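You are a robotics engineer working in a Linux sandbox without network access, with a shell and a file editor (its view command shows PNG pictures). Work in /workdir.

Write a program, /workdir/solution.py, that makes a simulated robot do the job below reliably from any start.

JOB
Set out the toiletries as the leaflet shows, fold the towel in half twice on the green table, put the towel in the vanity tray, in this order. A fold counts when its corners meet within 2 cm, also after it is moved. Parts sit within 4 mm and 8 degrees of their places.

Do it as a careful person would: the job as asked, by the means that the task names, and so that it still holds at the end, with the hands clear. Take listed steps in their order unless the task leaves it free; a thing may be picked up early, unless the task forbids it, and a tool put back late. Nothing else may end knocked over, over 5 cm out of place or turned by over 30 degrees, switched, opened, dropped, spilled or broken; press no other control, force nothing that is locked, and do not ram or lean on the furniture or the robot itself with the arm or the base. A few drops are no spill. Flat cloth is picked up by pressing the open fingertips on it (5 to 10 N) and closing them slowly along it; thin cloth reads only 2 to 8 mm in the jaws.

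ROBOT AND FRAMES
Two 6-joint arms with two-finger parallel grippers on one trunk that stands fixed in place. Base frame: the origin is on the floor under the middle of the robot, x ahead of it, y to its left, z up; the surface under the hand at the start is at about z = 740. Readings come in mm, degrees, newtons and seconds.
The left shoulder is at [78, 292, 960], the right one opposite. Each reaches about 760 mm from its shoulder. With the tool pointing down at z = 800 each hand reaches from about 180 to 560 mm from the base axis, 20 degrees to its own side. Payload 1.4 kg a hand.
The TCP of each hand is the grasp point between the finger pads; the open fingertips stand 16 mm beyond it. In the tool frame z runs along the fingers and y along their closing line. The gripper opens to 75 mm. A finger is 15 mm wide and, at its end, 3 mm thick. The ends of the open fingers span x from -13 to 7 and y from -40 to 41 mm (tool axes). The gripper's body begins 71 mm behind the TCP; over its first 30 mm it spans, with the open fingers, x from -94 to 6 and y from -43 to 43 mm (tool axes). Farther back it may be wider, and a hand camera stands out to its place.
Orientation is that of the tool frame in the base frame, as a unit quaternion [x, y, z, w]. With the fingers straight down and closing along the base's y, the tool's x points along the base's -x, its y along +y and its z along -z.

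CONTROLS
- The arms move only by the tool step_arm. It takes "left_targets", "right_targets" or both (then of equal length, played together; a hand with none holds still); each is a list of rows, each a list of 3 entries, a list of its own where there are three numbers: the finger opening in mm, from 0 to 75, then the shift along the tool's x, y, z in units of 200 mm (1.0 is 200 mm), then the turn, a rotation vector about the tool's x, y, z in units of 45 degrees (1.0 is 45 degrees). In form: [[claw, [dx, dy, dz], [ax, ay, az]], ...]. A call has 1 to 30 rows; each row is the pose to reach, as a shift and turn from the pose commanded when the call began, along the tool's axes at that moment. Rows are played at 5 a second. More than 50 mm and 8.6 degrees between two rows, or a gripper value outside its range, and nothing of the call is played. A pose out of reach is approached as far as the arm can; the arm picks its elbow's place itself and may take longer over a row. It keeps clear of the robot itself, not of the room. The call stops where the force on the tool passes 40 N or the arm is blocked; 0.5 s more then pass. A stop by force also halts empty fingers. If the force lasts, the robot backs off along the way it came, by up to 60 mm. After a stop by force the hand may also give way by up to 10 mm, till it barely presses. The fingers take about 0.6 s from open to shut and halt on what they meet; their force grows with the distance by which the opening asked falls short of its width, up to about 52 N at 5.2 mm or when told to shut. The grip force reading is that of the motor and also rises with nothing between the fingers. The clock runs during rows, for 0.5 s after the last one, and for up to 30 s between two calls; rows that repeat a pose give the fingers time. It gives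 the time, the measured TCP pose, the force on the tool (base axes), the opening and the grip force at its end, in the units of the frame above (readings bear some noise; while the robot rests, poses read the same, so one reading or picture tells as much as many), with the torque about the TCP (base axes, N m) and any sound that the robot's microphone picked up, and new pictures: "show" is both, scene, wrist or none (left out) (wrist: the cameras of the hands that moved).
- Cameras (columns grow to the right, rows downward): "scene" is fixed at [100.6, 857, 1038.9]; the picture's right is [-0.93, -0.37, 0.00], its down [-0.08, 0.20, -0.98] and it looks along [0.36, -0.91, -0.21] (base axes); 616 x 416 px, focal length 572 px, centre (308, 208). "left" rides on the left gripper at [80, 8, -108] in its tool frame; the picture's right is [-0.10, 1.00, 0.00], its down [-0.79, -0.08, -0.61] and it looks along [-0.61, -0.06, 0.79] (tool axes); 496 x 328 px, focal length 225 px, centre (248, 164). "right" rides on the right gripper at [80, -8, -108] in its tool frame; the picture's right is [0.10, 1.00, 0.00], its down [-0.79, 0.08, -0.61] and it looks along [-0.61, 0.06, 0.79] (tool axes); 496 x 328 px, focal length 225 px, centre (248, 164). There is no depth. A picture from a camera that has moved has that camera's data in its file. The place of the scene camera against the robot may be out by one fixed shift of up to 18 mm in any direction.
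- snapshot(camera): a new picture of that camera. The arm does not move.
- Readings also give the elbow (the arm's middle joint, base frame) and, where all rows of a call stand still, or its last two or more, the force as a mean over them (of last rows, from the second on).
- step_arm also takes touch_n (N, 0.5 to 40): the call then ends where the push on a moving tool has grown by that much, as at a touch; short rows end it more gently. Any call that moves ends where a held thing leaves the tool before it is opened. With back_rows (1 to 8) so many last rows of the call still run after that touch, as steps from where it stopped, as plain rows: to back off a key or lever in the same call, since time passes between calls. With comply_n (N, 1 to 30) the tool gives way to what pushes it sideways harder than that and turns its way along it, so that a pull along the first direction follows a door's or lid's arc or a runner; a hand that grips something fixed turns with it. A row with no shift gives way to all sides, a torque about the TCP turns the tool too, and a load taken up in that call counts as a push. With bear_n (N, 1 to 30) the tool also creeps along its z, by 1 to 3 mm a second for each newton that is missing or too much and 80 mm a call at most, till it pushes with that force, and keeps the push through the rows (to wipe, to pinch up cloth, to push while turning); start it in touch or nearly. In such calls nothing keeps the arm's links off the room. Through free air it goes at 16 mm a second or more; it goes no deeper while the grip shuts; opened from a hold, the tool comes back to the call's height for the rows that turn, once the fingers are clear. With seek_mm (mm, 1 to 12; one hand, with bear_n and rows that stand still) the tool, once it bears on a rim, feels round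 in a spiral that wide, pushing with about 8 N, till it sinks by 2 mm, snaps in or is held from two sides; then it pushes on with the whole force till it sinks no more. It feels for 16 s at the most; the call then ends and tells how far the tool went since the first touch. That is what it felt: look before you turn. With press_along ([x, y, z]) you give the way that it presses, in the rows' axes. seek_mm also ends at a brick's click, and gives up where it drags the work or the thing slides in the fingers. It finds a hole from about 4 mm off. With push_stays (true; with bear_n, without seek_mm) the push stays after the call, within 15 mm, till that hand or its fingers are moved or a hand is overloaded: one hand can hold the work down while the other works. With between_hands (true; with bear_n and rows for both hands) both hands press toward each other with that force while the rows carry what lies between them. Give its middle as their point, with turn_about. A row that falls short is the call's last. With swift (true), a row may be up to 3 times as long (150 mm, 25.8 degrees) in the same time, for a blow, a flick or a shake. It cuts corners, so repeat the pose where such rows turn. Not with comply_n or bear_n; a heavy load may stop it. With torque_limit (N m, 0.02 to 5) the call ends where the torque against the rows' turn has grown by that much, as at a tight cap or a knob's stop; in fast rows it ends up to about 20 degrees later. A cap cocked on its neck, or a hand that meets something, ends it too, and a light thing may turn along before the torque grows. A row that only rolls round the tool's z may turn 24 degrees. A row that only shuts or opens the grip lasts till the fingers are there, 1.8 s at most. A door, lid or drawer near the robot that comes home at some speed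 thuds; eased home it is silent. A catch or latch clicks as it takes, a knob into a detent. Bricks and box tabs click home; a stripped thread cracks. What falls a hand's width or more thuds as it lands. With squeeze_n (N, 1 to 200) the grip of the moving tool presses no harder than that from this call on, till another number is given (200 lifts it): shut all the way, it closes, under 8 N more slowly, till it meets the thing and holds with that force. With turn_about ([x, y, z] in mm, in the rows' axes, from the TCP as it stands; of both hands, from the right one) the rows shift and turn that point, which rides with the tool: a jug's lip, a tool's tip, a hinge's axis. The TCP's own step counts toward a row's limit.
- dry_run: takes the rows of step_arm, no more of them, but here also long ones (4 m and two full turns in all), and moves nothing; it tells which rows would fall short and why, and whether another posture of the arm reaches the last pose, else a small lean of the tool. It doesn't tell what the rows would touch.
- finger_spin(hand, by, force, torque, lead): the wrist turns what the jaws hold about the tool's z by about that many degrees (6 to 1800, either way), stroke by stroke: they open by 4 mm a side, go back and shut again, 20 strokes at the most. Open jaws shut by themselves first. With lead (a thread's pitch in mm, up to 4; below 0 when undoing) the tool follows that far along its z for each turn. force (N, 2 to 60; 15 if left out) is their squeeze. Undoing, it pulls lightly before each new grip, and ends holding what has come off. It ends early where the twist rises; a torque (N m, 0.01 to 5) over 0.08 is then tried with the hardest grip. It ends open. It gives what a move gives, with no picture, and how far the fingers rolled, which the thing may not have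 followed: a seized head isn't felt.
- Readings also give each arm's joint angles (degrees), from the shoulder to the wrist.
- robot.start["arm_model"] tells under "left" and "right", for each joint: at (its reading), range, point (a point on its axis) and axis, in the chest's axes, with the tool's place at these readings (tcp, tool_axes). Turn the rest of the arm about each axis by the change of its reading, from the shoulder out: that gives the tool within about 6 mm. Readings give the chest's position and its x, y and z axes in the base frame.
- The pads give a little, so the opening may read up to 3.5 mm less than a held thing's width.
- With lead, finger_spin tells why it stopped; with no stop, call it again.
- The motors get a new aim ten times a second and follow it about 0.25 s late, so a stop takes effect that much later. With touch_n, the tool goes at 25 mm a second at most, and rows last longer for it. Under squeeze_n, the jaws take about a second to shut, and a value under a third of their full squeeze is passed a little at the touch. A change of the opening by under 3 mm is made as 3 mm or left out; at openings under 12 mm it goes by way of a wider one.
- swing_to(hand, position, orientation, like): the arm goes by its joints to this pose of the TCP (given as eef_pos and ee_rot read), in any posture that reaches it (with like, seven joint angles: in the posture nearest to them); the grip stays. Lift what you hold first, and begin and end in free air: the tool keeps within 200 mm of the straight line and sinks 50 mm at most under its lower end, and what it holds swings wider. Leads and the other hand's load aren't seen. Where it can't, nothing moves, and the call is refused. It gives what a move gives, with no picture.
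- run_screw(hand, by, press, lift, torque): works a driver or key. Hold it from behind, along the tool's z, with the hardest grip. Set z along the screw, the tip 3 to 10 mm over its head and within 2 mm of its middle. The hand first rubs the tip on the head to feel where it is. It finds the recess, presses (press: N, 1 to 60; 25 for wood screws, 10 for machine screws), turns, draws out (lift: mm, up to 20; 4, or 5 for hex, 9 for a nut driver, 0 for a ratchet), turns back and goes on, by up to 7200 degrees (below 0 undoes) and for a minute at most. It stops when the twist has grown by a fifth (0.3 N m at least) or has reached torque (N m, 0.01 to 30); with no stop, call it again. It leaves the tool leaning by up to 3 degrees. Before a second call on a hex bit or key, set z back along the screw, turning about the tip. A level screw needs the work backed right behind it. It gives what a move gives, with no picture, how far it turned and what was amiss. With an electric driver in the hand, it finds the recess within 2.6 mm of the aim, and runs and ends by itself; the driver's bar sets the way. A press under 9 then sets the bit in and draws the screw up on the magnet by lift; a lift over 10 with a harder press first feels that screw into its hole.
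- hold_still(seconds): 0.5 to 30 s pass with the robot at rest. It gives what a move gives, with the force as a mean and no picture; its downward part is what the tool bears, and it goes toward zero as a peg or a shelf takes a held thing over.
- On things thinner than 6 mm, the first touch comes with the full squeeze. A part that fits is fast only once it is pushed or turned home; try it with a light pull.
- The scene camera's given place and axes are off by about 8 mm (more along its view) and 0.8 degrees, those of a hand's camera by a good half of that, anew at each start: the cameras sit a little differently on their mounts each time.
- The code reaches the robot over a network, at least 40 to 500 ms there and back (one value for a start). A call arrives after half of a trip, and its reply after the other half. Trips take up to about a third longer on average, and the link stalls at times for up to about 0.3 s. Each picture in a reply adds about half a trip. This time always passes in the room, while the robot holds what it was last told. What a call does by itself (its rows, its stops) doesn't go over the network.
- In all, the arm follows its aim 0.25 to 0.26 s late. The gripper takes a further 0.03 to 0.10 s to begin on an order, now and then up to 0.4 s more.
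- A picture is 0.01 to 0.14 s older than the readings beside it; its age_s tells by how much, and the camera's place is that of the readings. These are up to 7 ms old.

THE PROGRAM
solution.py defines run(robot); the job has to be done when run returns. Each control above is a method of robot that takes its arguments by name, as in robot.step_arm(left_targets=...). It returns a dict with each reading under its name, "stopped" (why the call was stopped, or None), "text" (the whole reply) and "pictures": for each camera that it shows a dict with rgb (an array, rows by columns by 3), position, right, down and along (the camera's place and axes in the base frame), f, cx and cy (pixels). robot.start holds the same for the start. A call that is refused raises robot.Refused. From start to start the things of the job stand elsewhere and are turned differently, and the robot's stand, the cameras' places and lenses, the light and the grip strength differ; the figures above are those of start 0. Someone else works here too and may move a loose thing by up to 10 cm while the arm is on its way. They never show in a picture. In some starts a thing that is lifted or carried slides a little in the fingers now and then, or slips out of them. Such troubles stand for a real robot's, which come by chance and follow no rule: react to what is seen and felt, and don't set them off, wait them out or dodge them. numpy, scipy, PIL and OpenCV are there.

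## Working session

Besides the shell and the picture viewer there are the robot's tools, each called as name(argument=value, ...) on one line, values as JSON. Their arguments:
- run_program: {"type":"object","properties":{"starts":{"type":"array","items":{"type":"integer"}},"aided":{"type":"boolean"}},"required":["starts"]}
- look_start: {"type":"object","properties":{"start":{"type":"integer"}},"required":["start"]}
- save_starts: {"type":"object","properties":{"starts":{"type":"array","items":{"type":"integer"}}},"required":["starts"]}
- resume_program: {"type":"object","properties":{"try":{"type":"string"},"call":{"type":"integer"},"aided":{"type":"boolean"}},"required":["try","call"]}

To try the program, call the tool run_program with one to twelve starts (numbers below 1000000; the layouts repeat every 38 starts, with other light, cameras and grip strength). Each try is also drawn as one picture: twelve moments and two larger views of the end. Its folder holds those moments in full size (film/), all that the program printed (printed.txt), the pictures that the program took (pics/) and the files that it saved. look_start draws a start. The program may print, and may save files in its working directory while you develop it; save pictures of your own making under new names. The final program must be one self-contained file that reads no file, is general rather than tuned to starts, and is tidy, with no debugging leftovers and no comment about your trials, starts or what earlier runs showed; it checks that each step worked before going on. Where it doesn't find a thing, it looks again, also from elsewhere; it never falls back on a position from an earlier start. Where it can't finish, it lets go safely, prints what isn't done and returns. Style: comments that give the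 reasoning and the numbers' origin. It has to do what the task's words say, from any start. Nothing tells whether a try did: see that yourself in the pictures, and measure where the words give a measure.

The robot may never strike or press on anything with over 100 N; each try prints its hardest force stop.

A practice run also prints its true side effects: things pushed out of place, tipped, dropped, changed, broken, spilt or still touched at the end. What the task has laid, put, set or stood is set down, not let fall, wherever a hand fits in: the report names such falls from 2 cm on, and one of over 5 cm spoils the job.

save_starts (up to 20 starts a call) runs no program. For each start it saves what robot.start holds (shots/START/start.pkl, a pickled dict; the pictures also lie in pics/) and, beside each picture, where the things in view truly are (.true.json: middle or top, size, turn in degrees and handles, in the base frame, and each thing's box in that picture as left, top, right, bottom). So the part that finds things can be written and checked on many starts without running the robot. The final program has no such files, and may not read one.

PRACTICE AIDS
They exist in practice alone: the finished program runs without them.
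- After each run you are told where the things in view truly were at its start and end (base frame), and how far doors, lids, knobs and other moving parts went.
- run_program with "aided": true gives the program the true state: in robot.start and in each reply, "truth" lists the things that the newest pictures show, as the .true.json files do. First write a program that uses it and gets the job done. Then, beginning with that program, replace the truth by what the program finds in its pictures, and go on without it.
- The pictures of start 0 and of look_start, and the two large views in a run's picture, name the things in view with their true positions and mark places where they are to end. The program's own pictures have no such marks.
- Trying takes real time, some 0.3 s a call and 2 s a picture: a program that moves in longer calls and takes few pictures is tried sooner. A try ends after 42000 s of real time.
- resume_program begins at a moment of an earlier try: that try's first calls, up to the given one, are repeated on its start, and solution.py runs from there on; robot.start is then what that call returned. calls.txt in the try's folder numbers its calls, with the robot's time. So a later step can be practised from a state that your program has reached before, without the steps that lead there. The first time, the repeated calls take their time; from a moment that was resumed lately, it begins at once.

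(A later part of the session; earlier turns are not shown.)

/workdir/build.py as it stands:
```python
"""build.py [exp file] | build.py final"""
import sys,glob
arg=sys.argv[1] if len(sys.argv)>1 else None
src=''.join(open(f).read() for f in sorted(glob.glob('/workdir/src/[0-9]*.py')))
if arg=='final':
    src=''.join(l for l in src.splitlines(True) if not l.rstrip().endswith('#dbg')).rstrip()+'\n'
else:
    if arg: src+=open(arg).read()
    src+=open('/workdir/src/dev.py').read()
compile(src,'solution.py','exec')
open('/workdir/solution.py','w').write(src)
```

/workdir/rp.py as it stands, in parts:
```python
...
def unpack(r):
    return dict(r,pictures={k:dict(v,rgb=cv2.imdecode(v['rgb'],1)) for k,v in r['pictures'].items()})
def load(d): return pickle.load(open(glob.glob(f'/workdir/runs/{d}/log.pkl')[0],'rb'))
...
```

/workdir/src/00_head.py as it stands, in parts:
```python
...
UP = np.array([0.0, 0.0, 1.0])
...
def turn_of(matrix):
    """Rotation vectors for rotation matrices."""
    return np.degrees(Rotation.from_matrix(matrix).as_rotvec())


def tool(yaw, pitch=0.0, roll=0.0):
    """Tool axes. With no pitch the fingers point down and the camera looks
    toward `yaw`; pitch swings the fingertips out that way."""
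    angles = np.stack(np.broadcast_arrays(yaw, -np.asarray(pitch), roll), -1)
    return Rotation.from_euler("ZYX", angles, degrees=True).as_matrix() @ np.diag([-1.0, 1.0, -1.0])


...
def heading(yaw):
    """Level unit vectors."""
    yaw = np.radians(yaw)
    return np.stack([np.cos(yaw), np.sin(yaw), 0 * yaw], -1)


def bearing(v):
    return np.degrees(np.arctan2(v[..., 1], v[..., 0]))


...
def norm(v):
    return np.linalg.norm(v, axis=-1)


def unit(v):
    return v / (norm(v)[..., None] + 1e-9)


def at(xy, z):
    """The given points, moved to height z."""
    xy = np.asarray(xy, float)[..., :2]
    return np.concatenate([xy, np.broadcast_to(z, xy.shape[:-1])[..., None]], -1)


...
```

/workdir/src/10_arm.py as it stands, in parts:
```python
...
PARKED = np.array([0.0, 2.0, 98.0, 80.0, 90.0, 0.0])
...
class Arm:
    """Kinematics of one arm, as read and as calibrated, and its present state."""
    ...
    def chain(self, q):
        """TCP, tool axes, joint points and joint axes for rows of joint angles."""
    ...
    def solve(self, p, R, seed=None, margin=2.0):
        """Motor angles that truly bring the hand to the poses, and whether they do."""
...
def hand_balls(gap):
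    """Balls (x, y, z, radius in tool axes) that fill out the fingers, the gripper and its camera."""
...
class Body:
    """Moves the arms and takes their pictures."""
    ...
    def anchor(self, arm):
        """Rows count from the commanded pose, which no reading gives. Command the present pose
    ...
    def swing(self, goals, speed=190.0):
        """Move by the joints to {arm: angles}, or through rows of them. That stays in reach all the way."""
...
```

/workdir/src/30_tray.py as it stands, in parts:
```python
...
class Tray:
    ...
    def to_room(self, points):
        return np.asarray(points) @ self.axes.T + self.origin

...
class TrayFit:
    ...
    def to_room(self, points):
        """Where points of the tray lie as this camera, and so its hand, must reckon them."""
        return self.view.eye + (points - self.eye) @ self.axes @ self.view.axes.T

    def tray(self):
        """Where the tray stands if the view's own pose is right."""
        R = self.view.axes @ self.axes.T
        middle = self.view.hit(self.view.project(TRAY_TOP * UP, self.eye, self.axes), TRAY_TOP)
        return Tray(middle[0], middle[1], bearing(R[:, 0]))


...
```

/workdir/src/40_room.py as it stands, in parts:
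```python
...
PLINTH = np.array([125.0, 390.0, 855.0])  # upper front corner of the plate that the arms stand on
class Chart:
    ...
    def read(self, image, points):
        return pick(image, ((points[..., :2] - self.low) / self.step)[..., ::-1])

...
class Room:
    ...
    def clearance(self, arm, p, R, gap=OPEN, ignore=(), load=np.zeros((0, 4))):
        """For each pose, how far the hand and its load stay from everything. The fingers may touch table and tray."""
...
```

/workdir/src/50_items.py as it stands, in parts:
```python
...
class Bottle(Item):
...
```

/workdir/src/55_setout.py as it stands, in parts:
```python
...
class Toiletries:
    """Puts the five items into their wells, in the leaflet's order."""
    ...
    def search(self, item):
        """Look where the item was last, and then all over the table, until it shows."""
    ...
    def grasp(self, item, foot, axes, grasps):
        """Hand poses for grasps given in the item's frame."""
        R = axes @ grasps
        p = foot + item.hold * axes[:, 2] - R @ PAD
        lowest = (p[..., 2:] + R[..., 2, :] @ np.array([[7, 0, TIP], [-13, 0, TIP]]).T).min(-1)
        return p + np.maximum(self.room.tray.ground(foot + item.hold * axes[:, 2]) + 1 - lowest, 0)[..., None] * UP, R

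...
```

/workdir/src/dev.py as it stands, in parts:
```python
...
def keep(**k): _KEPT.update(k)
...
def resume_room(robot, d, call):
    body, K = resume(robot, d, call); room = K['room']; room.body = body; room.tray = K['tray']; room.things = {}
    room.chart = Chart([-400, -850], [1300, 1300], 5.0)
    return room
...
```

```bash
cd /workdir && cat runs/018_start36/notes.txt | cut -c1-420 | head -20; cat runs/018_start4/notes.txt | cut -c1-420 | head -8; python3 -c "
from rp import *
L=load('018_start36')
for i in (6,7,8,9,10,11,12):
    n,k,r=L[i]; print(i,n,np.array(k['right_targets'][-1][1])*200, r['time_s'], r['right_eef_pos'], r['right_joint angles'], r['right_wrist_force'])
print(L[10][2]['text'])
"
```

```text
[54] stair 1 0.16 0.06 -0.02 0.03 -0.11 -0.16 -0.24 -0.29 -0.33 -0.18 -0.31 -0.41 -0.17 -0.39 -0.10 -0.25 -0.30 -0.32 -0.30 -0.33 -0.27 0.05 0.26 0.23 0.23 0.24 0.22 0.06 0.20 0.15 0.32 0.16 0.29 0.40 0.40 0.40 0.50 0.41 0.38 0.50 0.50 0.37 0.38 0.24 0.34 0.23 0.33 0.29 0.37
[54] stair 2 -0.69 -0.15 0.55 -1.13 -1.40 -1.13 -0.06 0.23 -0.46 -0.38 -0.54 -1.30 -1.76 -0.69 -1.30 -0.99 -2.26 -2.96 -2.88 -2.19 -2.06 -3.49 -1.82 -0.17 -0.08 0.46 0.10 0.03 0.63 -0.24 0.06 0.38 0.50 -0.32 0.44 0.76 0.98 1.01 1.61 1.76 1.84 1.67 1.71 0.62 -0.46 -0.30 1.18 1.22 0.92
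[54] stair 3 2.42 0.79 -1.80 2.16 2.35 0.54 -1.41 -2.42 2.35 0.87 0.22 3.88 4.40 4.28 3.95 4.56 6.00 5.79 4.97 3.86 3.92 4.57 3.27 -1.71 -1.61 -1.68 0.77 1.07 -1.50 1.73 0.42 -2.16 -1.02 1.29 -2.92 -2.07 -0.74 -1.13 -2.73 -3.29 -2.80 -2.06 -2.04 -0.10 2.43 -1.16 -1.14 -3.31 -0.40
[54] stair 4 -1.40 -0.51 0.61 -1.09 -1.45 -0.34 0.50 1.19 -1.07 -0.53 -0.26 -1.70 -2.19 -1.20 -1.64 -1.84 -3.18 -3.50 -2.83 -2.04 -1.85 -3.31 -1.99 0.60 0.71 0.73 -0.22 -0.23 0.62 -0.94 -0.05 0.96 0.51 -0.85 1.39 0.95 0.28 0.28 1.10 1.42 1.52 0.97 0.97 -0.07 -1.24 0.34 0.29 1.61 0.03
[54] stair 5 -0.23 -0.36 -0.46 -0.30 -0.41 -0.43 -0.36 -0.37 -0.48 -0.22 -0.44 -0.37 -0.48 -0.40 -0.12 -0.33 -0.44 -0.46 -0.59 -0.71 -0.42 -0.20 -0.11 -0.08 0.05 0.17 0.20 0.22 0.33 0.35 0.48 0.09 0.31 0.33 0.46 0.36 0.38 0.40 0.44 0.66 0.68 0.69 0.61 0.22 0.35 0.38 0.40 0.51 0.44
[54] stair 6 -0.30 -0.32 -0.25 -0.16 -0.28 -0.20 -0.12 -0.24 -0.37 -0.08 -0.20 -0.32 -0.34 -0.46 -0.08 -0.30 -0.43 -0.04 -0.16 -0.28 -0.00 0.02 0.14 0.06 0.08 0.10 0.21 0.23 0.16 0.18 0.29 0.12 0.34 0.36 0.47 0.30 0.42 0.44 0.25 0.37 0.49 0.62 0.34 0.26 0.38 0.50 0.21 0.34 0.45
[70] descent 12 [[ 5.9  0.5 -3.1  5.9  0.5 -3.2 -0.4 -0.8 -8.1] [ 8.1  0.   4.7  8.1  0.   4.7 -3.  -0.3 -6.8] [ 3.   0.3 -4.4  2.9  0.4 -5.2  2.8 -0.4  4.4] [ 5.9 -0.  -1.9  5.9 -0.  -1.9  2.9 -0.2  0.5]]
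[86] descent 25 [[ 1.2  0.1 -7.9  1.2  0.1 -7.9 11.   1.  13.6] [ 7.3 -0.2  2.9  7.3 -0.2  2.9 -5.4 -1.  -6.6] [-2.3 -0.7 -3.9 -2.  -0.8 -3.7  3.3 -0.6 -5.2] [ 4.   0.6 -2.   4.   0.6 -2.  -3.3 -0.9 -5.4]]
[102] descent 50 [[  3.7   0.2  -6.    4.5   0.2  -4.9   3.6   0.6   5.6] [  8.1   1.1   2.1   8.2   1.1   0.8  -4.7  -0.6  -9. ] [ -4.4  -0.2 -10.2  -4.5  -0.2 -10.2   9.2   1.    9.8] [  2.5  -0.1  -2.2   2.5  -0.1  -2.3   7.9   0.5   4.2]]
[109] dither a [[ 4.1  0.5 -0.9] [ 1.  -0.1 -5.2] [ 2.5 -0.  -1.6] [ 4.9  0.   2. ] [ 1.4 -0.1  1.8] [ 2.3 -0.8  7.2] [ 1.3 -0.2 -5.4]]
[123] dither b [[ -1.7  -2.1 -12.2] [  3.1  -0.1  -0.7] [ -0.5  -0.  -10. ] [  5.1  -0.5   0.2] [  5.1  -0.6   4.7] [  4.7   0.2   5.6] [  3.9  -1.1  -4.7]]
[130] dither c [[ 1.1 -0.6 -5.7] [ 4.6 -0.2  1.6] [ 1.4 -1.  -6. ] [ 3.7 -0.5  2.4] [ 4.7 -0.4  2.6] [ 3.   0.5  0.5] [ 0.1 -0.6 -7.2]]
[130] real 170.65 cpu 1.05
[54] stair 1 0.19 0.12 0.10 0.02 -0.05 -0.10 -0.21 -0.29 -0.41 -0.34 -0.33 -0.30 -0.34 -0.41 -0.42 -0.19 -0.21 -0.35 -0.39 -0.36 -0.46 -0.33 -0.17 -0.22 -0.08 0.03 0.10 0.17 0.23 0.01 0.07 0.12 0.13 0.14 0.18 0.18 0.27 0.28 0.34 0.32 0.49 0.21 0.31 0.44 0.46 0.18 0.16 0.28 0.31
[54] stair 2 0.46 0.33 0.25 0.14 0.05 -0.06 -0.21 -0.31 -0.40 -0.50 -0.56 -0.74 -0.77 -0.86 -0.63 -0.61 -0.84 -0.91 -0.88 -0.82 -0.83 -0.70 -0.49 -0.37 -0.24 -0.13 0.01 0.13 0.21 0.26 0.42 0.50 0.52 0.68 0.67 0.67 0.80 0.81 0.65 0.53 0.68 0.45 0.59 0.52 0.66 0.75 0.36 0.51 0.60
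[54] stair 3 -0.09 -0.20 -0.28 -0.43 -0.56 -0.29 -0.42 -0.33 -0.12 -0.12 -0.27 -0.38 -0.14 -0.23 -0.35 -0.48 -0.29 -0.35 -0.33 -0.26 -0.36 -0.25 -0.12 -0.01 0.12 0.22 0.35 0.28 0.06 0.20 0.28 0.26 0.27 0.09 0.13 0.13 -0.04 -0.01 -0.14 0.00 0.07 0.13 -0.03 -0.02 0.02 -0.08 0.02 -0.01 0.01
[54] stair 4 -0.27 -0.28 -0.18 -0.24 -0.12 -0.26 -0.16 -0.29 -0.40 -0.42 -0.24 -0.27 -0.33 -0.34 -0.02 -0.08 -0.29 -0.30 -0.32 -0.04 -0.25 -0.04 0.09 -0.00 0.12 -0.07 -0.06 0.08 0.19 0.11 0.26 0.36 0.28 0.44 0.42 0.45 0.56 0.60 0.47 0.23 0.47 0.27 0.40 0.10 0.32 0.44 0.07 0.31 0.25
[54] stair 5 -0.25 -0.24 -0.27 -0.30 -0.40 -0.46 -0.53 -0.57 -0.59 -0.50 -0.44 -0.54 -0.49 -0.59 -0.72 -0.31 -0.43 -0.54 -0.50 -0.50 -0.73 -0.61 -0.21 -0.25 -0.04 -0.02 0.18 0.32 0.32 0.16 0.26 0.27 0.19 0.31 0.38 0.36 0.49 0.51 0.52 0.55 0.75 0.37 0.40 0.62 0.74 0.35 0.50 0.62 0.73
[54] stair 6 0.26 0.23 0.11 -0.00 -0.13 -0.24 -0.37 -0.49 -0.51 -0.23 -0.24 -0.27 -0.38 -0.51 -0.52 -0.35 -0.37 -0.59 -0.30 -0.43 -0.55 -0.33 -0.20 -0.19 -0.07 0.05 0.18 0.29 0.42 0.23 0.36 -0.02 0.10 0.12 0.23 0.36 0.37 0.49 0.22 0.13 0.26 0.08 0.20 0.32 0.34 0.06 0.17 0.29 0.31
[70] descent 12 [[ 0.7  0.8 -2.1  0.6  0.8 -2.1  1.4  0.   0.8] [-0.1 -0.1 -1.  -0.2 -0.1 -1.1  0.8  0.3  0.2] [-0.3  0.9 -2.9 -0.3  0.7 -3.   0.7  0.3 -0.4] [-0.1  0.  -2.7 -0.2  0.  -2.7  0.2  0.4 -1.9]]
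[86] descent 25 [[ 0.1  0.2 -2.7  0.4  0.2 -2.7  0.8 -0.  -1.2] [ 0.6 -0.1 -2.   0.6 -0.1 -2.1  1.1 -0.4 -1. ] [ 0.1 -0.6 -2.1  0.1 -0.6 -2.   0.6  0.1 -1.2] [ 0.3 -0.2 -2.3  0.3 -0.2 -2.3  0.1 -0.1 -3.5]]
6 step_arm [-1.64 -0.92 -1.34] 10.6 [619.6, -250.4, 911.6] [5.0, 66.2, 0.0, 18.8, 70.0, 89.7, -0.2] [0.6, 1.0, -0.3]
7 step_arm [-1.64 -0.92 -1.34] 11.5 [620.2, -250.7, 910.9] [5.0, 65.5, 0.0, 20.3, 69.0, 89.7, -0.3] [-4.0, -0.2, -0.4]
8 step_arm [-1.65 -0.93 -1.34] 12.7 [619.2, -251.2, 907.0] [4.9, 64.7, 0.0, 22.8, 67.8, 89.7, -0.5] [-4.8, 0.2, -0.8]
9 step_arm [-1.65 -0.93 -1.34] 13.8 [622.9, -252.0, 912.0] [4.8, 66.2, 0.0, 18.7, 69.4, 89.4, -0.7] [3.1, 0.2, -1.7]
10 step_arm [-1.65 -0.93 -1.34] 14.7 [622.5, -251.7, 912.0] [4.8, 66.4, 0.0, 18.4, 69.6, 89.4, -0.7] [-2.5, -0.5, -0.3]
11 step_arm [-1.66 -0.93 -1.35] 15.5 [623.4, -252.2, 908.2] [4.7, 66.0, 0.0, 20.1, 68.4, 89.3, -0.9] [3.4, 0.6, 0.3]
12 step_arm [-1.66 -0.94 -1.35] 16.7 [623.2, -252.2, 910.8] [4.7, 64.8, 0.0, 21.9, 67.4, 89.1, -1.1] [7.0, 0.8, -0.8]
time_s: 14.7
left_eef_pos: [294.2, 300.9, 1000.7]
left_ee_rot: [-0.001, 1.0, 0.001, -0.003]
left_wrist_force: [3.1, -0.4, 0.8]
left_ft_torque: [-0.01, -0.01, 0.02]
left_finger_gap: 74.9
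left_gripper_force: 0.2
left_joint angles: [-0.2, 1.8, 0.0, 98.2, 80.4, 90.1, 0.0]
left_elbow: [88.0, 300.0, 1223.9]
right_eef_pos: [622.5, -251.7, 912.0]
right_ee_rot: [-0.048, 0.974, 0.013, 0.221]
right_wrist_force: [-2.5, -0.5, -0.3]
right_ft_torque: [0.0, -0.07, -0.04]
right_finger_gap: 74.9
right_gripper_force: 0.0
right_joint angles: [4.8, 66.4, 0.0, 18.4, 69.6, 89.4, -0.7]
right_elbow: [321.1, -278.1, 1065.9]
right joints allow a turn about the tool's z of: [120.0, -120.0]
chest position: [0.1, -0.1, 959.8]
chest axes: [[1.0, 0.0, 0.0], [0.0, 1.0, 0.0], [0.0, 0.0, 1.0]]
```

```bash
cd /workdir && python3 -c "
from rp import *
for s in (1,36,3,4):
    L=load('018_start%d'%s)
    print(s,L[10][2]['right_joint angles'],L[60][2]['right_joint angles'])
"; cat runs/018_start3/notes.txt | cut -c1-380 | sed -n '2,4p;7,10p'; grep -h "plan\|above\|settled\|lowered\|pressed" runs/017_start1/notes.txt | cut -c1-150 | head -70
```

```text
1 [4.4, 70.7, 0.0, 17.0, 44.2, 89.1, 0.0] [5.3, 69.5, 0.0, 22.9, 42.6, 90.0, 0.1]
36 [4.8, 66.4, 0.0, 18.4, 69.6, 89.4, -0.7] [4.8, 64.8, 0.0, 21.5, 68.9, 90.1, 0.0]
3 [4.5, 57.9, 0.0, 33.7, 85.4, 90.1, -0.1] [4.9, 57.1, 0.0, 35.8, 84.9, 89.6, 0.3]
4 [4.7, 24.0, 0.0, 92.8, 62.6, 89.4, -0.1] [5.0, 24.3, 0.0, 92.0, 63.9, 90.2, 0.2]
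[54] stair 2 0.15 -0.01 -0.09 -0.23 -0.30 -0.42 -0.53 -0.64 -0.72 -0.82 -0.90 -0.98 -0.88 -0.93 -0.73 -0.77 -0.82 -0.61 -0.72 -0.82 -0.96 -0.36 -0.05 0.02 0.13 0.03 -0.23 -0.13 -0.15 -0.10 -0.06 0.02 0.15 0.21 0.06 0.16 0.22 0.34 0.37 0.44 0.54 0.34 0.44 0.50 0.25 0.28 0.43 0.49 0.55
[54] stair 3 0.22 -0.62 -0.03 -0.06 0.75 0.59 0.38 -0.05 0.24 0.21 0.27 0.57 0.36 0.23 0.05 1.69 0.36 -0.14 0.85 0.85 0.88 -0.56 -1.09 0.66 0.31 0.89 1.21 0.24 0.80 -0.12 0.27 0.40 0.05 0.26 0.68 0.31 0.30 -0.38 -0.04 -0.57 -0.47 0.32 0.40 -0.55 0.40 -0.30 -0.18 -0.13 -0.10
[54] stair 4 -0.36 0.42 -0.21 -0.02 -0.64 -0.42 -0.44 -0.01 -0.24 -0.38 -0.09 -0.60 -0.14 -0.34 -0.02 -0.98 -0.39 0.09 -0.72 -0.43 -0.50 0.29 0.75 -0.33 0.15 -0.48 -0.79 -0.12 -0.59 0.23 -0.52 -0.15 0.10 -0.03 -0.52 -0.09 -0.25 0.37 0.10 0.56 0.56 -0.04 0.14 0.47 -0.40 0.29 0.07 0.30 -0.09
[70] descent 12 [[-0.4 -0.5  2.  -0.4 -0.5  1.8  3.9  1.1  1.5] [ 6.2  2.2  1.3  6.2  2.2  1.3 -5.3 -0.2 -3. ] [-5.6 -0.  -0.4 -6.6 -0.1 -3.   3.9  0.5  0.5] [ 5.7  0.5  0.8  5.7  0.5  0.9 -6.1  0.5 -4.4]]
[86] descent 25 [[-0.8  0.4 -4.4 -0.6  0.4 -4.7 -0.1 -0.2  0.5] [ 3.9  0.6  0.2  3.9  0.6  0.2 -3.3 -0.1 -0.9] [-0.4 -0.1  3.4 -0.4 -0.1  3.4  3.9  0.9  2.4] [ 6.6  0.9  3.   6.9  1.   3.1 -2.6 -0.5  0.6]]
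[102] descent 50 [[-0.5  0.1  3.5 -0.6  0.1  3.5  3.6  1.1  1.2] [ 6.2  0.7  1.2  6.2  0.9  1.  -2.6  0.6  0.3] [ 7.2  1.2  3.   7.3  1.   3.  -2.9  0.2 -0.1] [-1.5 -0.1  0.4 -1.4 -0.   0.5  5.1  1.2  2.6]]
[109] dither a [[ 1.3  0.5 -1.8] [ 0.3  0.2 -3.6] [ 0.4  0.2 -3.1] [ 1.9 -0.2  1. ] [ 0.7 -0.2 -2.8] [ 1.   0.2  3.2] [-0.4 -0.5 -3.4]]
[40] plan lotion right pitch 45.00 yaws 51.23 0.00 cost 36.13 direct
[54]   above [ 6.17  0.19 -0.06]
[56]   settled [-0.36 -0.26  2.35]
[57]   lowered [ 5.6   1.29 -1.8 ]
[58]   pressed [ 5.69  2.16 -3.4 ]
[62]   above [ 0.44 -0.71 -1.44]
[66]   settled [0.02 0.06 3.62]
[67]   lowered [  0.29   1.07 -15.7 ]
[68]   pressed [ -0.23   0.96 -19.14]
[72] plan mouthwash right pitch 35.00 yaws 32.24 0.00 cost 28.09 direct
[86]   above [ 0.04  0.8  -6.39]
[90]   settled [-2.81 -0.41  1.94]
[91]   lowered [  0.33   1.05 -18.28]
[92]   pressed [  0.14   1.88 -19.61]
[96] plan bath gel right pitch 25.00 yaws 0.13 0.00 cost 20.13 direct
[110]   above [-2.69 -0.16  0.09]
[114]   settled [-2.    0.44  1.8 ]
[115]   lowered [  2.48   0.4  -15.49]
[116]   pressed [  3.07   0.25 -16.83]
[120] plan dental kit right pitch 15.00 yaws 2.86 0.00 cost 13.14 direct
[134]   above [-3.21  0.4  -1.12]
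[137]   settled [0.05 0.08 1.8 ]
[138]   lowered [10.29  0.54 -6.47]
[139]   pressed [13.44  0.9  -8.97]
[143]   above [-1.04 -0.55 -0.5 ]
[147]   settled [-0.54 -0.13  2.31]
[148]   lowered [  1.36   0.36 -17.13]
[149]   pressed [  1.27   0.32 -18.03]
[153] plan soap right pitch 15.00 yaws 7.78 0.00 cost 18.32 direct
[165]   above [-1.28  0.53  3.65]
[169]   settled [-0.91  0.08  2.21]
[170]   lowered [-1.22  0.61 -5.27]
[171]   pressed [-1.52  1.15 -6.17]
```

```bash
cd /workdir && cat > fr1.py <<'E'
from rp import *
import os
rows=[]
for d in sorted(os.listdir('runs')):
    if not d.startswith(tuple(sys.argv[1:])): continue
    L=load(d); S=pickle.load(open(f'runs/{d}/state.pkl','rb'))[0]
    for i,(n,k,r) in enumerate(L):
        if n!='step_arm' or isinstance(r,str) or i-1 not in S or i not in S: continue
        for j,nm in enumerate(('left','right')):
            if nm+'_targets' not in k or len(k[nm+'_targets'])<4: continue
            if np.abs(k[nm+'_targets'][-1][1]).max()<0.02: continue
            a=Arm.__new__(Arm); a.__dict__.update(S[i-1][j]); tq=a.q.copy(); a.read(r)
            if len(k[nm+'_targets'])==30: continue
            p=a.chain(tq)[0][0]; e=a.chain(a.q)[0][0]-p
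            if p[2]<835: continue
            rad=unit(at(p-a.base,0))
            rows.append([tq[2],e@rad,e@np.cross(UP,rad),e[2],tq[1]])
R=np.array(rows)
for lo,hi in ((15,25),(25,32),(32,40),(40,48),(48,56),(56,65),(65,75),(75,90),(90,110),(110,160)):
    m=(R[:,0]>=lo)&(R[:,0]<hi)&(np.abs(R[:,1:4]).max(1)<25); print(lo,hi,m.sum(),R[m,1:4].mean(0),R[m,1:4].std(0))
E
python3 fr1.py 017 016
```

```text
15 25 93 [0.85 0.3  0.82] [2.91 1.73 4.16]
25 32 19 [-1.46 -0.12 -0.78] [1.2  1.2  2.22]
32 40 26 [-1.    0.37 -2.33] [1.3  1.83 3.35]
40 48 73 [-0.82 -0.06  0.2 ] [2.14 1.45 3.64]
48 56 134 [-0.75  0.15 -0.44] [1.94 1.17 2.94]
56 65 136 [-0.47 -0.03 -0.85] [1.89 1.05 2.18]
65 75 192 [-0.5  -0.04 -1.12] [1.59 1.04 1.56]
75 90 308 [-0.28  0.1  -0.67] [1.61 0.99 1.36]
90 110 678 [-0.39  0.08 -0.44] [1.93 0.93 1.24]
110 160 112 [-0.76  0.1  -0.85] [1.28 1.02 1.16]
```

```bash
cd /workdir && python3 -c "
from rp import *
import os
c=0
for d in sorted(os.listdir('runs'))[:12]:
    try: L=load(d)
    except Exception as e: continue
    for n,k,r in L:
        if n=='dry_run' and c<3: print(d,k,{a:b for a,b in r.items() if a!='text'} if not isinstance(r,str) else r); c+=1
"; grep -h ">>" runs/017_start{2,17,9}/notes.txt | cut -c1-330 | head -12; grep -h "plan" runs/017_start{2,17,9}/notes.txt | grep soap; tail -8 runs/017_start19/notes.txt | cut -c1-200
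```

```text
[143]    >> step_arm right hand out of reach, approached as far as the arm can: row 3 (row 3: the arm would meet the robot's body; short by 12.0 mm and 0.0 degrees)
[144]    >> step_arm right hand out of reach, approached as far as the arm can: row 1 (row 1: the arm would meet the robot's body; short by 31.0 mm and 0.0 degrees)
[145]    >> step_arm right hand out of reach, approached as far as the arm can: row 1 (row 1: the arm would meet the robot's body; short by 44.0 mm and 1.0 degrees)
[176]    >> step_arm right hand out of reach, approached as far as the arm can: row 4 (row 4: the arm would meet the robot's body; short by 21.0 mm and 0.0 degrees)
[177]    >> step_arm right hand out of reach, approached as far as the arm can: row 1 (row 1: the arm would meet the robot's body; short by 30.0 mm and 0.0 degrees)
[178]    >> step_arm right hand out of reach, approached as far as the arm can: row 1 (row 1: the arm would meet the robot's body; short by 46.0 mm and 0.0 degrees)
[133]    >> step_arm right hand out of reach, approached as far as the arm can: row 18 (row 18: the arm would meet the robot's body; short by 4.0 mm and 0.0 degrees)
[135]    >> step_arm right hand out of reach, approached as far as the arm can: row 3 (row 3: the arm would meet the robot's body; short by 5.0 mm and 0.0 degrees)
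[136]    >> step_arm right hand out of reach, approached as far as the arm can: row 1 (row 1: the arm would meet the robot's body; short by 11.0 mm and 1.0 degrees)
[137]    >> step_arm right hand out of reach, approached as far as the arm can: row 1 (row 1: the arm would meet the robot's body; short by 10.0 mm and 1.0 degrees)
[138]    >> step_arm right hand out of reach, approached as far as the arm can: row 1 (row 1: the arm would meet the robot's body; short by 10.0 mm and 1.0 degrees)
[139]    >> step_arm right hand out of reach, approached as far as the arm can: row 1 (row 1: the arm would meet the robot's body; short by 9.0 mm and 1.0 degrees)
[138] plan soap right pitch 10.00 yaws 74.21 0.00 cost 18.29 direct
[171] plan soap right pitch 10.00 yaws 63.99 0.00 cost 14.48 direct
[122] plan soap right pitch 30.00 yaws -90.96 0.00 cost 29.96 direct
[223] plan soap right pitch 10.00 yaws 5.68 0.00 cost 10.38 direct
  File "solution.py", line 1198, in bring
    arm, grasp, goal, axes = self.plan(item)
                             ~~~~~~~~~^^^^^^
  File "solution.py", line 1114, in plan
    raise Failure("the %s cannot be brought to its well" % item.name)
<run_path>.Failure: the lotion cannot be brought to its well

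[44] real 110.84 cpu 17.52Traceback (most recent call last):
  File "<string>", line 8, in <module>
    for n,k,r in L:
        ^^^^^
ValueError: not enough values to unpack (expected 3, got 2)
```

```bash
cd /workdir && cat > exp/e12.py <<'E'
def run(robot):
    import os
    S = int(os.getcwd().split('start')[-1])
    body = Body(robot); keep(body=body); A = body.right if S % 2 == 0 else body.left
    B = body.left if A is body.right else body.right
    for a in body.arms: body.anchor(a)
    body.swing({A: PARKED, B: PARKED - [25, 0, 0, 0, 0, 0]})
    rng = np.random.default_rng(S); out = []
    n = 4000
    az = rng.uniform(-50, 70, n) * (1 if A is body.right else -1); rad = rng.uniform(110, 360, n)
    p = at(A.base + rad[:, None] * heading(az), rng.uniform(755, 1060, n))
    R = tool(az + rng.uniform(-100, 100, n), rng.uniform(-45, 55, n))
    q, ok = A.solve(p, R)
    p0, R0 = A.chain(A.command)[:2]
    for g in q[ok][:450]:
        rows = np.linspace(A.command, g, 9)[1:]
        pp, RR = A.chain(rows)[:2]
        t = [[75., s.tolist(), u.tolist()] for s, u in zip((pp - p0[0]) @ R0[0] / 200, turn_of(R0[0].T @ RR) / 45)]
        try: r = robot._r.dry_run(**{A.name + '_targets': t})
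        except robot.Refused as e: r = str(e)
        out.append((rows, r))
    _pickle.dump(out, open('dry.pkl', 'wb'))
E
python3 build.py exp/e12.py
```

```text
(no output)
```

run_program(starts=[0,1,2])

```text
start 0: the program ran to its end; ended at 51 s after 453 calls; force stops 0; side effects: none; picture: runs/019_start0/film.png
truly, at the start (base frame, mm): lotion bottle middle [371.0, 185.0, 779.0], turned 177.0 degrees; mouthwash bottle middle [467.0, 154.0, 779.0], turned 16.0 degrees; bath gel bottle middle [321.0, -171.0, 779.0], turned -171.0 degrees; dental kit middle [473.0, -358.0, 785.0], turned 52.0 degrees; wrapped soap middle [318.0, 3.0, 750.0], turned -2.0 degrees; towel middle [483.0, 265.0, 760.0], its own corners [[502.0, 305.0, 743.0], [526.0, 184.0, 744.0], [438.0, 149.0, 744.0], [431.0, 386.0, 743.0]], 31% lying open; green table top [630.0, 170.0, 740.0], turned -90.0 degrees; vanity tray top [520.0, -91.0, 746.0], turned -90.0 degrees; vanity tray middle [520.0, -125.0, 752.0], turned -90.0 degrees
truly, at the end (base frame, mm): lotion bottle middle [371.0, 185.0, 779.0], turned 177.0 degrees; mouthwash bottle middle [467.0, 154.0, 779.0], turned 16.0 degrees; bath gel bottle middle [321.0, -171.0, 779.0], turned -171.0 degrees; dental kit middle [473.0, -358.0, 785.0], turned 52.0 degrees; wrapped soap middle [318.0, 3.0, 750.0], turned -2.0 degrees; towel middle [483.0, 265.0, 760.0], its own corners [[502.0, 305.0, 743.0], [526.0, 184.0, 744.0], [438.0, 149.0, 744.0], [431.0, 386.0, 743.0]], 31% lying open; green table top [630.0, 170.0, 740.0], turned -90.0 degrees; vanity tray top [520.0, -91.0, 746.0], turned -90.0 degrees; vanity tray middle [520.0, -125.0, 752.0], turned -90.0 degrees

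start 1: the program ran to its end; ended at 123 s after 453 calls; force stops 0; side effects: none; picture: runs/019_start1/film.png
truly, at the start (base frame, mm): lotion bottle middle [430.0, 69.0, 779.0], turned 90.0 degrees; mouthwash bottle middle [443.0, -75.0, 779.0], turned 164.0 degrees; bath gel bottle middle [449.0, -278.0, 779.0], turned 85.0 degrees; dental kit middle [400.0, -146.0, 785.0], turned -89.0 degrees; wrapped soap middle [544.0, -404.0, 750.0], turned -158.0 degrees; towel middle [536.0, 372.0, 762.0], its own corners [[544.0, 408.0, 743.0], [600.0, 292.0, 743.0], [539.0, 264.0, 770.0], [454.0, 470.0, 743.0]], 30% lying open; green table top [730.0, 170.0, 740.0], turned -90.0 degrees; vanity tray top [620.0, -91.0, 746.0], turned -90.0 degrees; vanity tray middle [620.0, -125.0, 752.0], turned -90.0 degrees
truly, at the end (base frame, mm): lotion bottle middle [430.0, 69.0, 779.0], turned 90.0 degrees; mouthwash bottle middle [443.0, -75.0, 779.0], turned 164.0 degrees; bath gel bottle middle [449.0, -278.0, 779.0], turned 85.0 degrees; dental kit middle [400.0, -146.0, 785.0], turned -89.0 degrees; wrapped soap middle [544.0, -404.0, 750.0], turned -158.0 degrees; towel middle [536.0, 372.0, 762.0], its own corners [[544.0, 408.0, 743.0], [600.0, 292.0, 743.0], [539.0, 264.0, 770.0], [454.0, 470.0, 743.0]], 30% lying open; green table top [730.0, 170.0, 740.0], turned -90.0 degrees; vanity tray top [620.0, -91.0, 746.0], turned -90.0 degrees

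start 2: the program ran to its end; ended at 162 s after 453 calls; force stops 0; side effects: none; picture: runs/019_start2/film.png
truly, at the start (base frame, mm): lotion bottle middle [329.0, -387.0, 779.0], turned 47.0 degrees; mouthwash bottle middle [305.0, 117.0, 779.0], turned 123.0 degrees; bath gel bottle middle [391.0, 57.0, 779.0], turned -28.0 degrees; dental kit middle [236.0, -207.0, 785.0], turned 74.0 degrees; wrapped soap middle [214.0, -274.0, 750.0], turned -172.0 degrees; towel middle [309.0, 242.0, 759.0], its own corners [[315.0, 272.0, 743.0], [362.0, 170.0, 744.0], [271.0, 117.0, 743.0], [235.0, 356.0, 743.0]], 32% lying open; green table top [530.0, 120.0, 740.0], turned -90.0 degrees; vanity tray top [420.0, -141.0, 746.0], turned -90.0 degrees; vanity tray middle [420.0, -175.0, 752.0], turned -90.0 degrees; leaflet middle [695.0, -27.0, 873.0], turned -86.0 degrees
truly, at the end (base frame, mm): lotion bottle middle [329.0, -387.0, 779.0], turned 47.0 degrees; mouthwash bottle middle [305.0, 117.0, 779.0], turned 123.0 degrees; bath gel bottle middle [391.0, 57.0, 779.0], turned -28.0 degrees; dental kit middle [236.0, -207.0, 785.0], turned 74.0 degrees; wrapped soap middle [214.0, -274.0, 750.0], turned -172.0 degrees; towel middle [309.0, 242.0, 759.0], its own corners [[315.0, 272.0, 743.0], [362.0, 170.0, 744.0], [271.0, 117.0, 743.0], [235.0, 356.0, 743.0]], 32% lying open; green table top [530.0, 120.0, 740.0], turned -90.0 degrees; vanity tray top [420.0, -141.0, 746.0], turned -90.0 degrees; vanity tray middle [420.0, -175.0, 752.0], turned -90.0 degrees
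```

```bash
cd /workdir && python3 -c "
from rp import *
import collections
D=pickle.load(open('runs/019_start0/dry.pkl','rb'))
c=0
for rows,r in D:
    if isinstance(r,str) or 'short' in r['text']:
        c+=1
        if c<5: print(rows[-1], r if isinstance(r,str) else {k:v for k,v in r.items() if k!='text'})
print(c,len(D)); print([r for rows,r in D if not isinstance(r,str) and 'short' not in r['text']][0])
"
```

```text
[ 53.33 -24.52 144.18  49.08  88.77  -6.08] {'stopped': None, 'right hand would fall short': "row 7, 8 (row 7: the arm would meet the robot's body; short by 7.0 mm and 2.0 degrees; no clear posture reaches the last pose from here; it does with the tool turned by [-13.0, 8.0, 0.0] degrees about the base axes)", 'pictures': {}}
[ 38.61 -25.33 155.85  41.44  78.83 -53.54] {'stopped': None, 'right hand would fall short': "row 7, 8 (row 7: the arm would meet the robot's body; short by 19.0 mm and 8.0 degrees; no clear posture reaches the last pose from here)", 'pictures': {}}
[-47.43   7.8  154.64   6.28  96.16  28.36] {'stopped': None, 'right hand would fall short': "row 8 (row 8: the arm would meet the robot's body; short by 17.0 mm and 5.0 degrees; no clear posture reaches the last pose from here; it does with the tool turned by [8.0, 13.0, -2.0] degrees about the base axes)", 'pictures': {}}
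[-20.09  -6.11 151.43  34.69  89.96 -62.86] {'stopped': None, 'right hand would fall short': "row 8 (row 8: the arm would meet the robot's body; short by 12.0 mm and 2.0 degrees; no clear posture reaches the last pose from here)", 'pictures': {}}
85 450
{'stopped': None, 'text': 'every row is in reach', 'every row is in reach': '', 'pictures': {}}
```

```bash
cd /workdir && cat > dr0.py <<'E'
from rp import *
import re,collections
Q=[];B=[];W=collections.Counter();SD=[]
for s in (0,1,2):
    for rows,r in pickle.load(open(f'runs/019_start{s}/dry.pkl','rb')):
        if isinstance(r,str): continue
        t=r['text']; bad=[]
        m=re.search(r'row ([\d, ]+) \(row \d+: ([^;]+);',t)
        if m: bad=[int(x) for x in m.group(1).split(',')]; W[m.group(2)]+=1
        for i,q in enumerate(rows):
            if bad and i+1>bad[0]: break
            if i+1 in bad and 'body' not in m.group(2): break
            Q.append(q);B.append(i+1 in bad);SD.append(s%2)
Q=np.array(Q);B=np.array(B);SD=np.array(SD);print(W,B.sum(),len(B))
st=unpack(load('019_start0')[0][2]); AR=Arm('right',st); AL=Arm('left',unpack(load('019_start1')[0][2]))
print(AR.points,AR.low,AR.high)
P=np.zeros((len(Q),3));RR=np.zeros((len(Q),3,3));J=np.zeros((len(Q),6,3))
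for a,m in ((AR,SD==0),(AL,SD==1)):
    P[m],RR[m],J[m]=a.chain(Q[m])[:3]
hb=hand_balls(75); C=P[:,None]+hb[:,:3]@RR.transpose(0,2,1)
cam=C[:,-1]; rel=cam-J[:,0]; 
im=np.full((500,1000,3),255,np.uint8)
for b in (False,True):
  for r,c in zip(rel[B==b],cam[B==b]):
    cv2.circle(im,(int(norm(r[:2])*1.6),int((1250-c[2]))),2,(255,0,0) if b else (0,160,0),-1)
    cv2.circle(im,(500+int(c[0]*1.6),int((1250-c[2]))),2,(255,0,0) if b else (0,160,0),-1)
for z in range(800,1250,50): cv2.putText(im,str(z),(0,1250-z),0,.35,(0,0,0))
for x in range(0,300,50): cv2.putText(im,'|%d'%x,(int(x*1.6),495),0,.35,(0,0,0));cv2.putText(im,'|%d'%x,(500+int(x*1.6),495),0,.35,(0,0,0))
Image.fromarray(im).save('v/a.png')
E
python3 dr0.py
```

```text
Counter({"the arm would meet the robot's body": 250}) 250 10615
[[  59.74 -300.01  919.3 ]
 [  74.14 -286.11  960.2 ]
 [ 128.05 -234.33 1213.4 ]
 [ 309.39  -59.96 1232.4 ]
 [ 338.29  -32.17 1158.8 ]
 [ 310.19  -59.46 1123.1 ]] [-148.  -88.    2.  -88.    2. -118.] [173. 118. 175.  88. 178. 118.]
```

View /workdir/v/a.png

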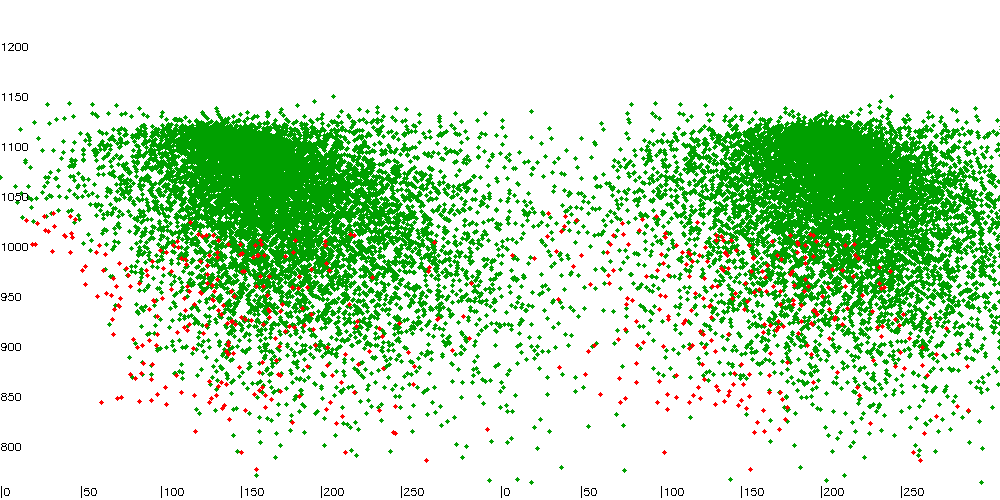

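```bash
cd /workdir && cat >> dr0.py <<'E'
rel=C-J[:,:1]; col=norm(np.stack([norm(rel[...,:2]),np.maximum(C[...,2]-960,0)],-1))-hb[:,3]
pl=norm(np.maximum(np.maximum(C,C*[1,-1,1])-PLINTH,0))-hb[:,3]
im=np.full((400,1200,3),255,np.uint8)
for b in (False,True):
  for q,c,p in zip(Q[B==b],col.min(1)[B==b],pl.min(1)[B==b]):
    k=(255,0,0) if b else (0,160,0)
    cv2.circle(im,(int((q[1]+60)*3),int((180-q[2])*3)),2,k,-1)
    cv2.circle(im,(400+int(c*2),int((180-q[2])*3)),2,k,-1)
    if q[2]<147: cv2.circle(im,(800+int(c*2),int(350-p*2)),2,k,-1)
for z in range(60,180,10): cv2.putText(im,str(z),(0,(180-z)*3),0,.35,(0,0,0))
for z in range(0,170,20): cv2.putText(im,str(z),(800,350-z*2),0,.35,(0,0,0))
for x in range(0,200,20): cv2.putText(im,'|%d'%x,(400+x*2,395),0,.35,(0,0,0));cv2.putText(im,'|%d'%x,(800+x*2,395),0,.35,(0,0,0))
Image.fromarray(im).save('v/a.png')
E
python3 dr0.py >/dev/null
```

```text
(no output)
```

View /workdir/v/a.png

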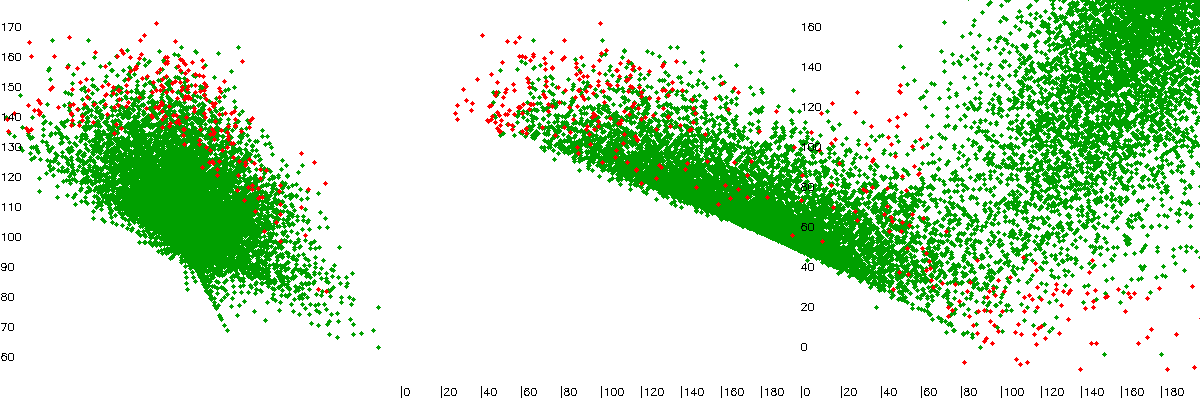

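```bash
cd /workdir && cat >> dr0.py <<'E'
from scipy.optimize import minimize
m=(col.min(1)<130)|(pl.min(1)<100)|B
C=C[m];J=J[m];B=B[m];Q=Q[m];rel=rel[m]
def clr(x,parts=False):
    r=hb[:,3].copy(); r[-1]+=x[5]; r[-4:-1]+=x[6]
    col=norm(np.stack([norm(rel[...,:2]),np.maximum(C[...,2]-x[0],0)],-1))-r-x[1]
    pl=norm(np.maximum(np.maximum(C,C*[1,-1,1])-[x[2],x[7],x[3]],0))-r-x[4]
    if parts: return col,pl
    return np.minimum(col,pl).min(1)
f=lambda x: np.logaddexp(0,np.clip(np.where(B,1,-1)*clr(x)/3,-50,8)).sum()
r=minimize(f,[960,62,125,855,25,0,0,390],method='Powell'); print(r.x,r.fun); c=clr(r.x)
print(np.sort(c[B])[::-1][:25]); print(np.sort(c[~B])[:40]); i=np.argsort(-c*B)[:8]; print(Q[i]); print([a[i].argmin(1) for a in clr(r.x,1)],[a[i].min(1) for a in clr(r.x,1)])
E
python3 dr0.py | tail -18
```

```text
 [  74.14 -286.11  960.2 ]
 [ 128.05 -234.33 1213.4 ]
 [ 309.39  -59.96 1232.4 ]
 [ 338.29  -32.17 1158.8 ]
 [ 310.19  -59.46 1123.1 ]] [-148.  -88.    2.  -88.    2. -118.] [173. 118. 175.  88. 178. 118.]
[959.44  65.63 155.21 850.18   7.99 -11.04 -11.9  417.36] 111.82696632740412
[10.77  9.35  9.06  7.25  7.06  5.83  5.81  5.28  4.82  4.48  3.01  2.46  2.38  2.17  1.86  1.57  1.27  1.21  0.79  0.71  0.67  0.54  0.21  0.03 -0.12]
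[-7.98 -7.44 -7.12 -6.23 -6.1  -5.62 -5.11 -4.33 -3.93 -3.68 -2.56 -2.48 -0.61 -0.45 -0.41 -0.35 -0.2  -0.08  0.15  0.22  0.25  0.49  0.89  0.93  1.09  1.11  1.49  1.5   1.65  1.73  1.95  2.03  2.06
  2.16  2.2   2.37  2.42  2.51  2.69  2.85]
[[ 53.24 -24.77 145.02  43.16 101.86  25.13]
 [ 58.12 -19.57 137.26  65.32  90.43  -8.52]
 [ 48.34 -21.88 135.43  62.36  90.06   1.33]
 [ 33.14 -30.76 147.34  59.26  72.23 -66.88]
 [ 58.31 -50.59 136.28  68.78  99.17  18.3 ]
 [-20.92 -40.65 144.31  38.59 100.69  13.4 ]
 [ 10.28   1.83 158.5    8.86 111.86  62.87]
 [ 23.87 -21.68 144.14  45.26  95.73  21.3 ]]
[array([28, 28, 28, 11, 28, 28, 10, 28]), array([ 0,  1,  1,  1,  1,  0, 28,  0])] [array([10.77,  9.35,  9.06,  7.25,  7.06,  5.83, 65.97,  5.28]), array([ 13.18,  36.39,  45.27,  14.1 ,  97.96, 102.98,   5.81,  52.92])]
```

```bash
cd /workdir && cat pl0.py; cat > pl1.py <<'E'
from rp import *
class Rb: pass
d='017_start19'
for d in ('017_start19','017_start34','017_start1'):
    rb=Rb(); L=load(d); call=[i for i in range(46) if L[i][0]=='step_arm'][-1] if len(L)>46 else 43
    rb.start=L[call][2]
    room=resume_room(rb,d,call); tray=room.tray; A=room.body.left if tray.yaw>20 else room.body.right
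    X=Toiletries.__new__(Toiletries); X.room=room; X.body=room.body
    it=Bottle('lotion',110,16); seat=tray.to_room(it.seat); print(d,seat,norm((seat-A.base)[:2]),A.errors)
    for hold in (46,54):
      it.hold=hold
      for pitch in (35,40,45,50,55,60,65):
        p,R=X.grasp(it,seat,np.eye(3),tool(bearing(seat-A.base),pitch))
        q,ok=A.solve(p,R); q2,ok2=A.solve(p+45*UP,R)
        print(hold,pitch,q,ok,q2[2].round(),ok2,room.clearance(A,p,R,48,['arms']).round(1))
E
python3 pl1.py
```

```text
"""plan feasibility on all layouts from the true places"""
from rp import *
import rp,json,time
for S in map(int,sys.argv[1:]):
    start=pickle.load(open(f'shots/{S}/start.pkl','rb')); T={}
    for f in glob.glob(f'shots/{S}/pics/*.true.json')+glob.glob(f'shots/{S}/*.true.json'):
        j=json.load(open(f))
        for t in (j if isinstance(j,list) else j.get('things') or sum((v for v in j.values() if isinstance(v,list)),[])): T[t['name']+('_top' if 'top' in t else '')]=t
    class Rb: pass
    Rb.start=start; body=Body(Rb)
    t=T['vanity tray']; tray=Tray(*t['centre'][:2],wrap(t['yaw']+90,180))
    room=Room.__new__(Room); room.body=body; room.tray=tray; room.chart=c=Chart([-400,-850],[1300,1300],5.); own=tray.to_own(at(c.cells,0.))
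    room.air=c.depth((own[...,1]>-345)&(own[...,0]<460)); room.stand=c.depth((own[...,0]>150)&(own[...,1]>-160))
    X=Toiletries.__new__(Toiletries); X.room=room; X.body=body
    X.items=[Bottle("lotion", 110, 18), Bottle("mouthwash", 60, 18), Bottle("bath gel", 10, 18),Carton("dental kit", -40, 18), Soap("soap", -100, 8)]
    for it in X.items:
        t=T[rp._NAMES[it.name]]; it.foot=at(t['centre'],740.); it.axes=turn((t['yaw']-90)*UP)
    out=[];t0=time.time()
    for it in X.items:
        for k in range(3):
            X.chart_items()
            try: arm,g,goal,axes=X.plan(it)
            except Failure as e: out.append('FAIL'); it.foot,it.axes=tray.to_room(it.seat),tray.axes; break
            w=NOTES[-1].split(); i=w.index('pitch'); out.append('%s%d(%d)'%(w[i-1][0],float(w[i+1]),float(w[i+6]))+('' if 'direct' in w else '>'))
            it.foot,it.axes=goal,axes
            if 'direct' in w: break
    print(S,tray.origin[:2],' '.join(out).replace('> ','>'),'%.0fs'%(time.time()-t0),flush=True)
017_start19 [758.16 211.35 748.  ] 703.6791269026547 [ 0.16 -0.24 -0.62 -3.05  0.63  0.53 -7.36  0.15 -0.26  0.22 -0.06  0.08 -2.94  0.24 -0.48]
46 35 [ 7.01 84.28 22.   22.92 89.34 -0.58] False 22.0 False 51.4
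46 40 [ 7.01 84.28 22.   23.1  89.33 -0.58] False 22.0 False 49.5
46 45 [ 7.01 84.29 22.   23.25 89.32 -0.58] False 22.0 False 36.3
46 50 [ 7.01 84.31 22.   23.37 89.31 -0.57] False 22.0 False 22.9
46 55 [ 7.   80.75 30.13 17.76 89.3  -0.57] True 24.0 True 9.3
46 60 [ 7.   74.66 46.38  2.6  89.3  -0.57] True 45.0 True -4.2
46 65 [ 7.   72.26 55.62 -9.23 89.29 -0.56] True 55.0 True -17.7
54 35 [ 7.01 83.42 22.   23.67 89.34 -0.58] False 22.0 False 54.0
54 40 [ 7.01 83.42 22.   23.85 89.33 -0.58] False 22.0 False 53.6
54 45 [ 7.01 83.43 22.   24.   89.32 -0.58] False 22.0 False 44.3
54 50 [ 7.01 83.46 22.   24.13 89.31 -0.57] False 22.0 False 30.9
54 55 [ 7.   80.08 29.67 18.89 89.3  -0.57] True 22.0 True 17.3
54 60 [ 7.   73.75 46.36  3.54 89.3  -0.57] True 44.0 True 3.8
54 65 [ 7.   71.23 55.79 -8.36 89.29 -0.56] True 55.0 True -9.7
017_start34 [709.06 251.83 748.  ] 650.7509189331262 [-0.18 -0.39 -0.67  0.01  0.52  0.03 -8.63  0.8  -3.74 -0.28 -0.03  0.05  3.95 -0.77 -1.73]
46 35 [ 4.44 80.01 22.   38.54 89.49 -0.02] False 22.0 False 62.4
46 40 [ 4.44 80.03 22.   38.72 89.49 -0.02] True 22.0 False 49.5
46 45 [ 4.45 69.   46.9  19.92 89.49 -0.02] True 42.0 True 36.3
46 50 [ 4.45 64.35 59.37  7.1  89.49 -0.02] True 56.0 True 22.9
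46 55 [ 4.45 61.66 68.46 -4.29 89.49 -0.02] True 67.0 True 9.3
46 60 [  4.45  60.27  75.52 -14.96  89.5   -0.02] True 74.0 True -4.2
46 65 [  4.45  59.92  81.05 -25.14  89.5   -0.02] True 81.0 True -17.7
54 35 [ 4.44 79.18 22.   39.13 89.49 -0.02] False 22.0 False 70.4
54 40 [ 4.44 79.2  22.   39.27 89.49 -0.02] False 22.0 False 57.5
54 45 [ 4.45 68.4  46.25 21.17 89.49 -0.02] True 40.0 True 44.3
54 50 [ 4.45 63.56 59.02  8.24 89.49 -0.02] True 55.0 True 30.9
54 55 [ 4.45 60.76 68.27 -3.2  89.49 -0.02] True 66.0 True 17.3
54 60 [  4.45  59.26  75.48 -13.9   89.5   -0.02] True 74.0 True 3.8
54 65 [  4.45  58.82  81.14 -24.12  89.5   -0.02] True 81.0 True -9.7
017_start1 [ 717.19 -229.03  748.  ] 660.9023892041523 [-0.12 -0.4   0.75  2.4  -0.67 -1.08 -1.51 -0.96 -0.23  0.64 -0.26  0.32 -0.2   1.42  4.32]
46 35 [ 6.35 79.89 22.   34.05 90.71  1.14] False 22.0 False 62.4
46 40 [ 6.35 79.91 22.   34.2  90.72  1.14] False 22.0 False 49.5
46 45 [ 6.36 70.52 43.21 18.28 90.73  1.14] True 38.0 True 36.3
46 50 [ 6.36 65.59 56.27  5.16 90.73  1.13] True 53.0 True 22.9
46 55 [ 6.36 62.8  65.57 -6.35 90.74  1.13] True 64.0 True 9.3
46 60 [  6.36  61.36  72.74 -17.07  90.75   1.12] True 72.0 True -4.2
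46 65 [  6.36  60.98  78.32 -27.27  90.75   1.12] True 78.0 True -17.7
54 35 [ 6.35 79.05 22.   34.67 90.71  1.14] False 22.0 False 70.4
54 40 [ 6.35 79.07 22.   34.81 90.72  1.14] False 22.0 False 57.5
54 45 [ 6.36 69.92 42.57 19.53 90.73  1.14] True 36.0 True 44.3
54 50 [ 6.36 64.81 55.93  6.29 90.73  1.13] True 52.0 True 30.9
54 55 [ 6.36 61.89 65.42 -5.28 90.74  1.13] True 63.0 True 17.3
54 60 [  6.36  60.34  72.73 -16.04  90.75   1.12] True 71.0 True 3.8
54 65 [  6.36  59.88  78.44 -26.28  90.75   1.12] True 78.0 True -9.7
```

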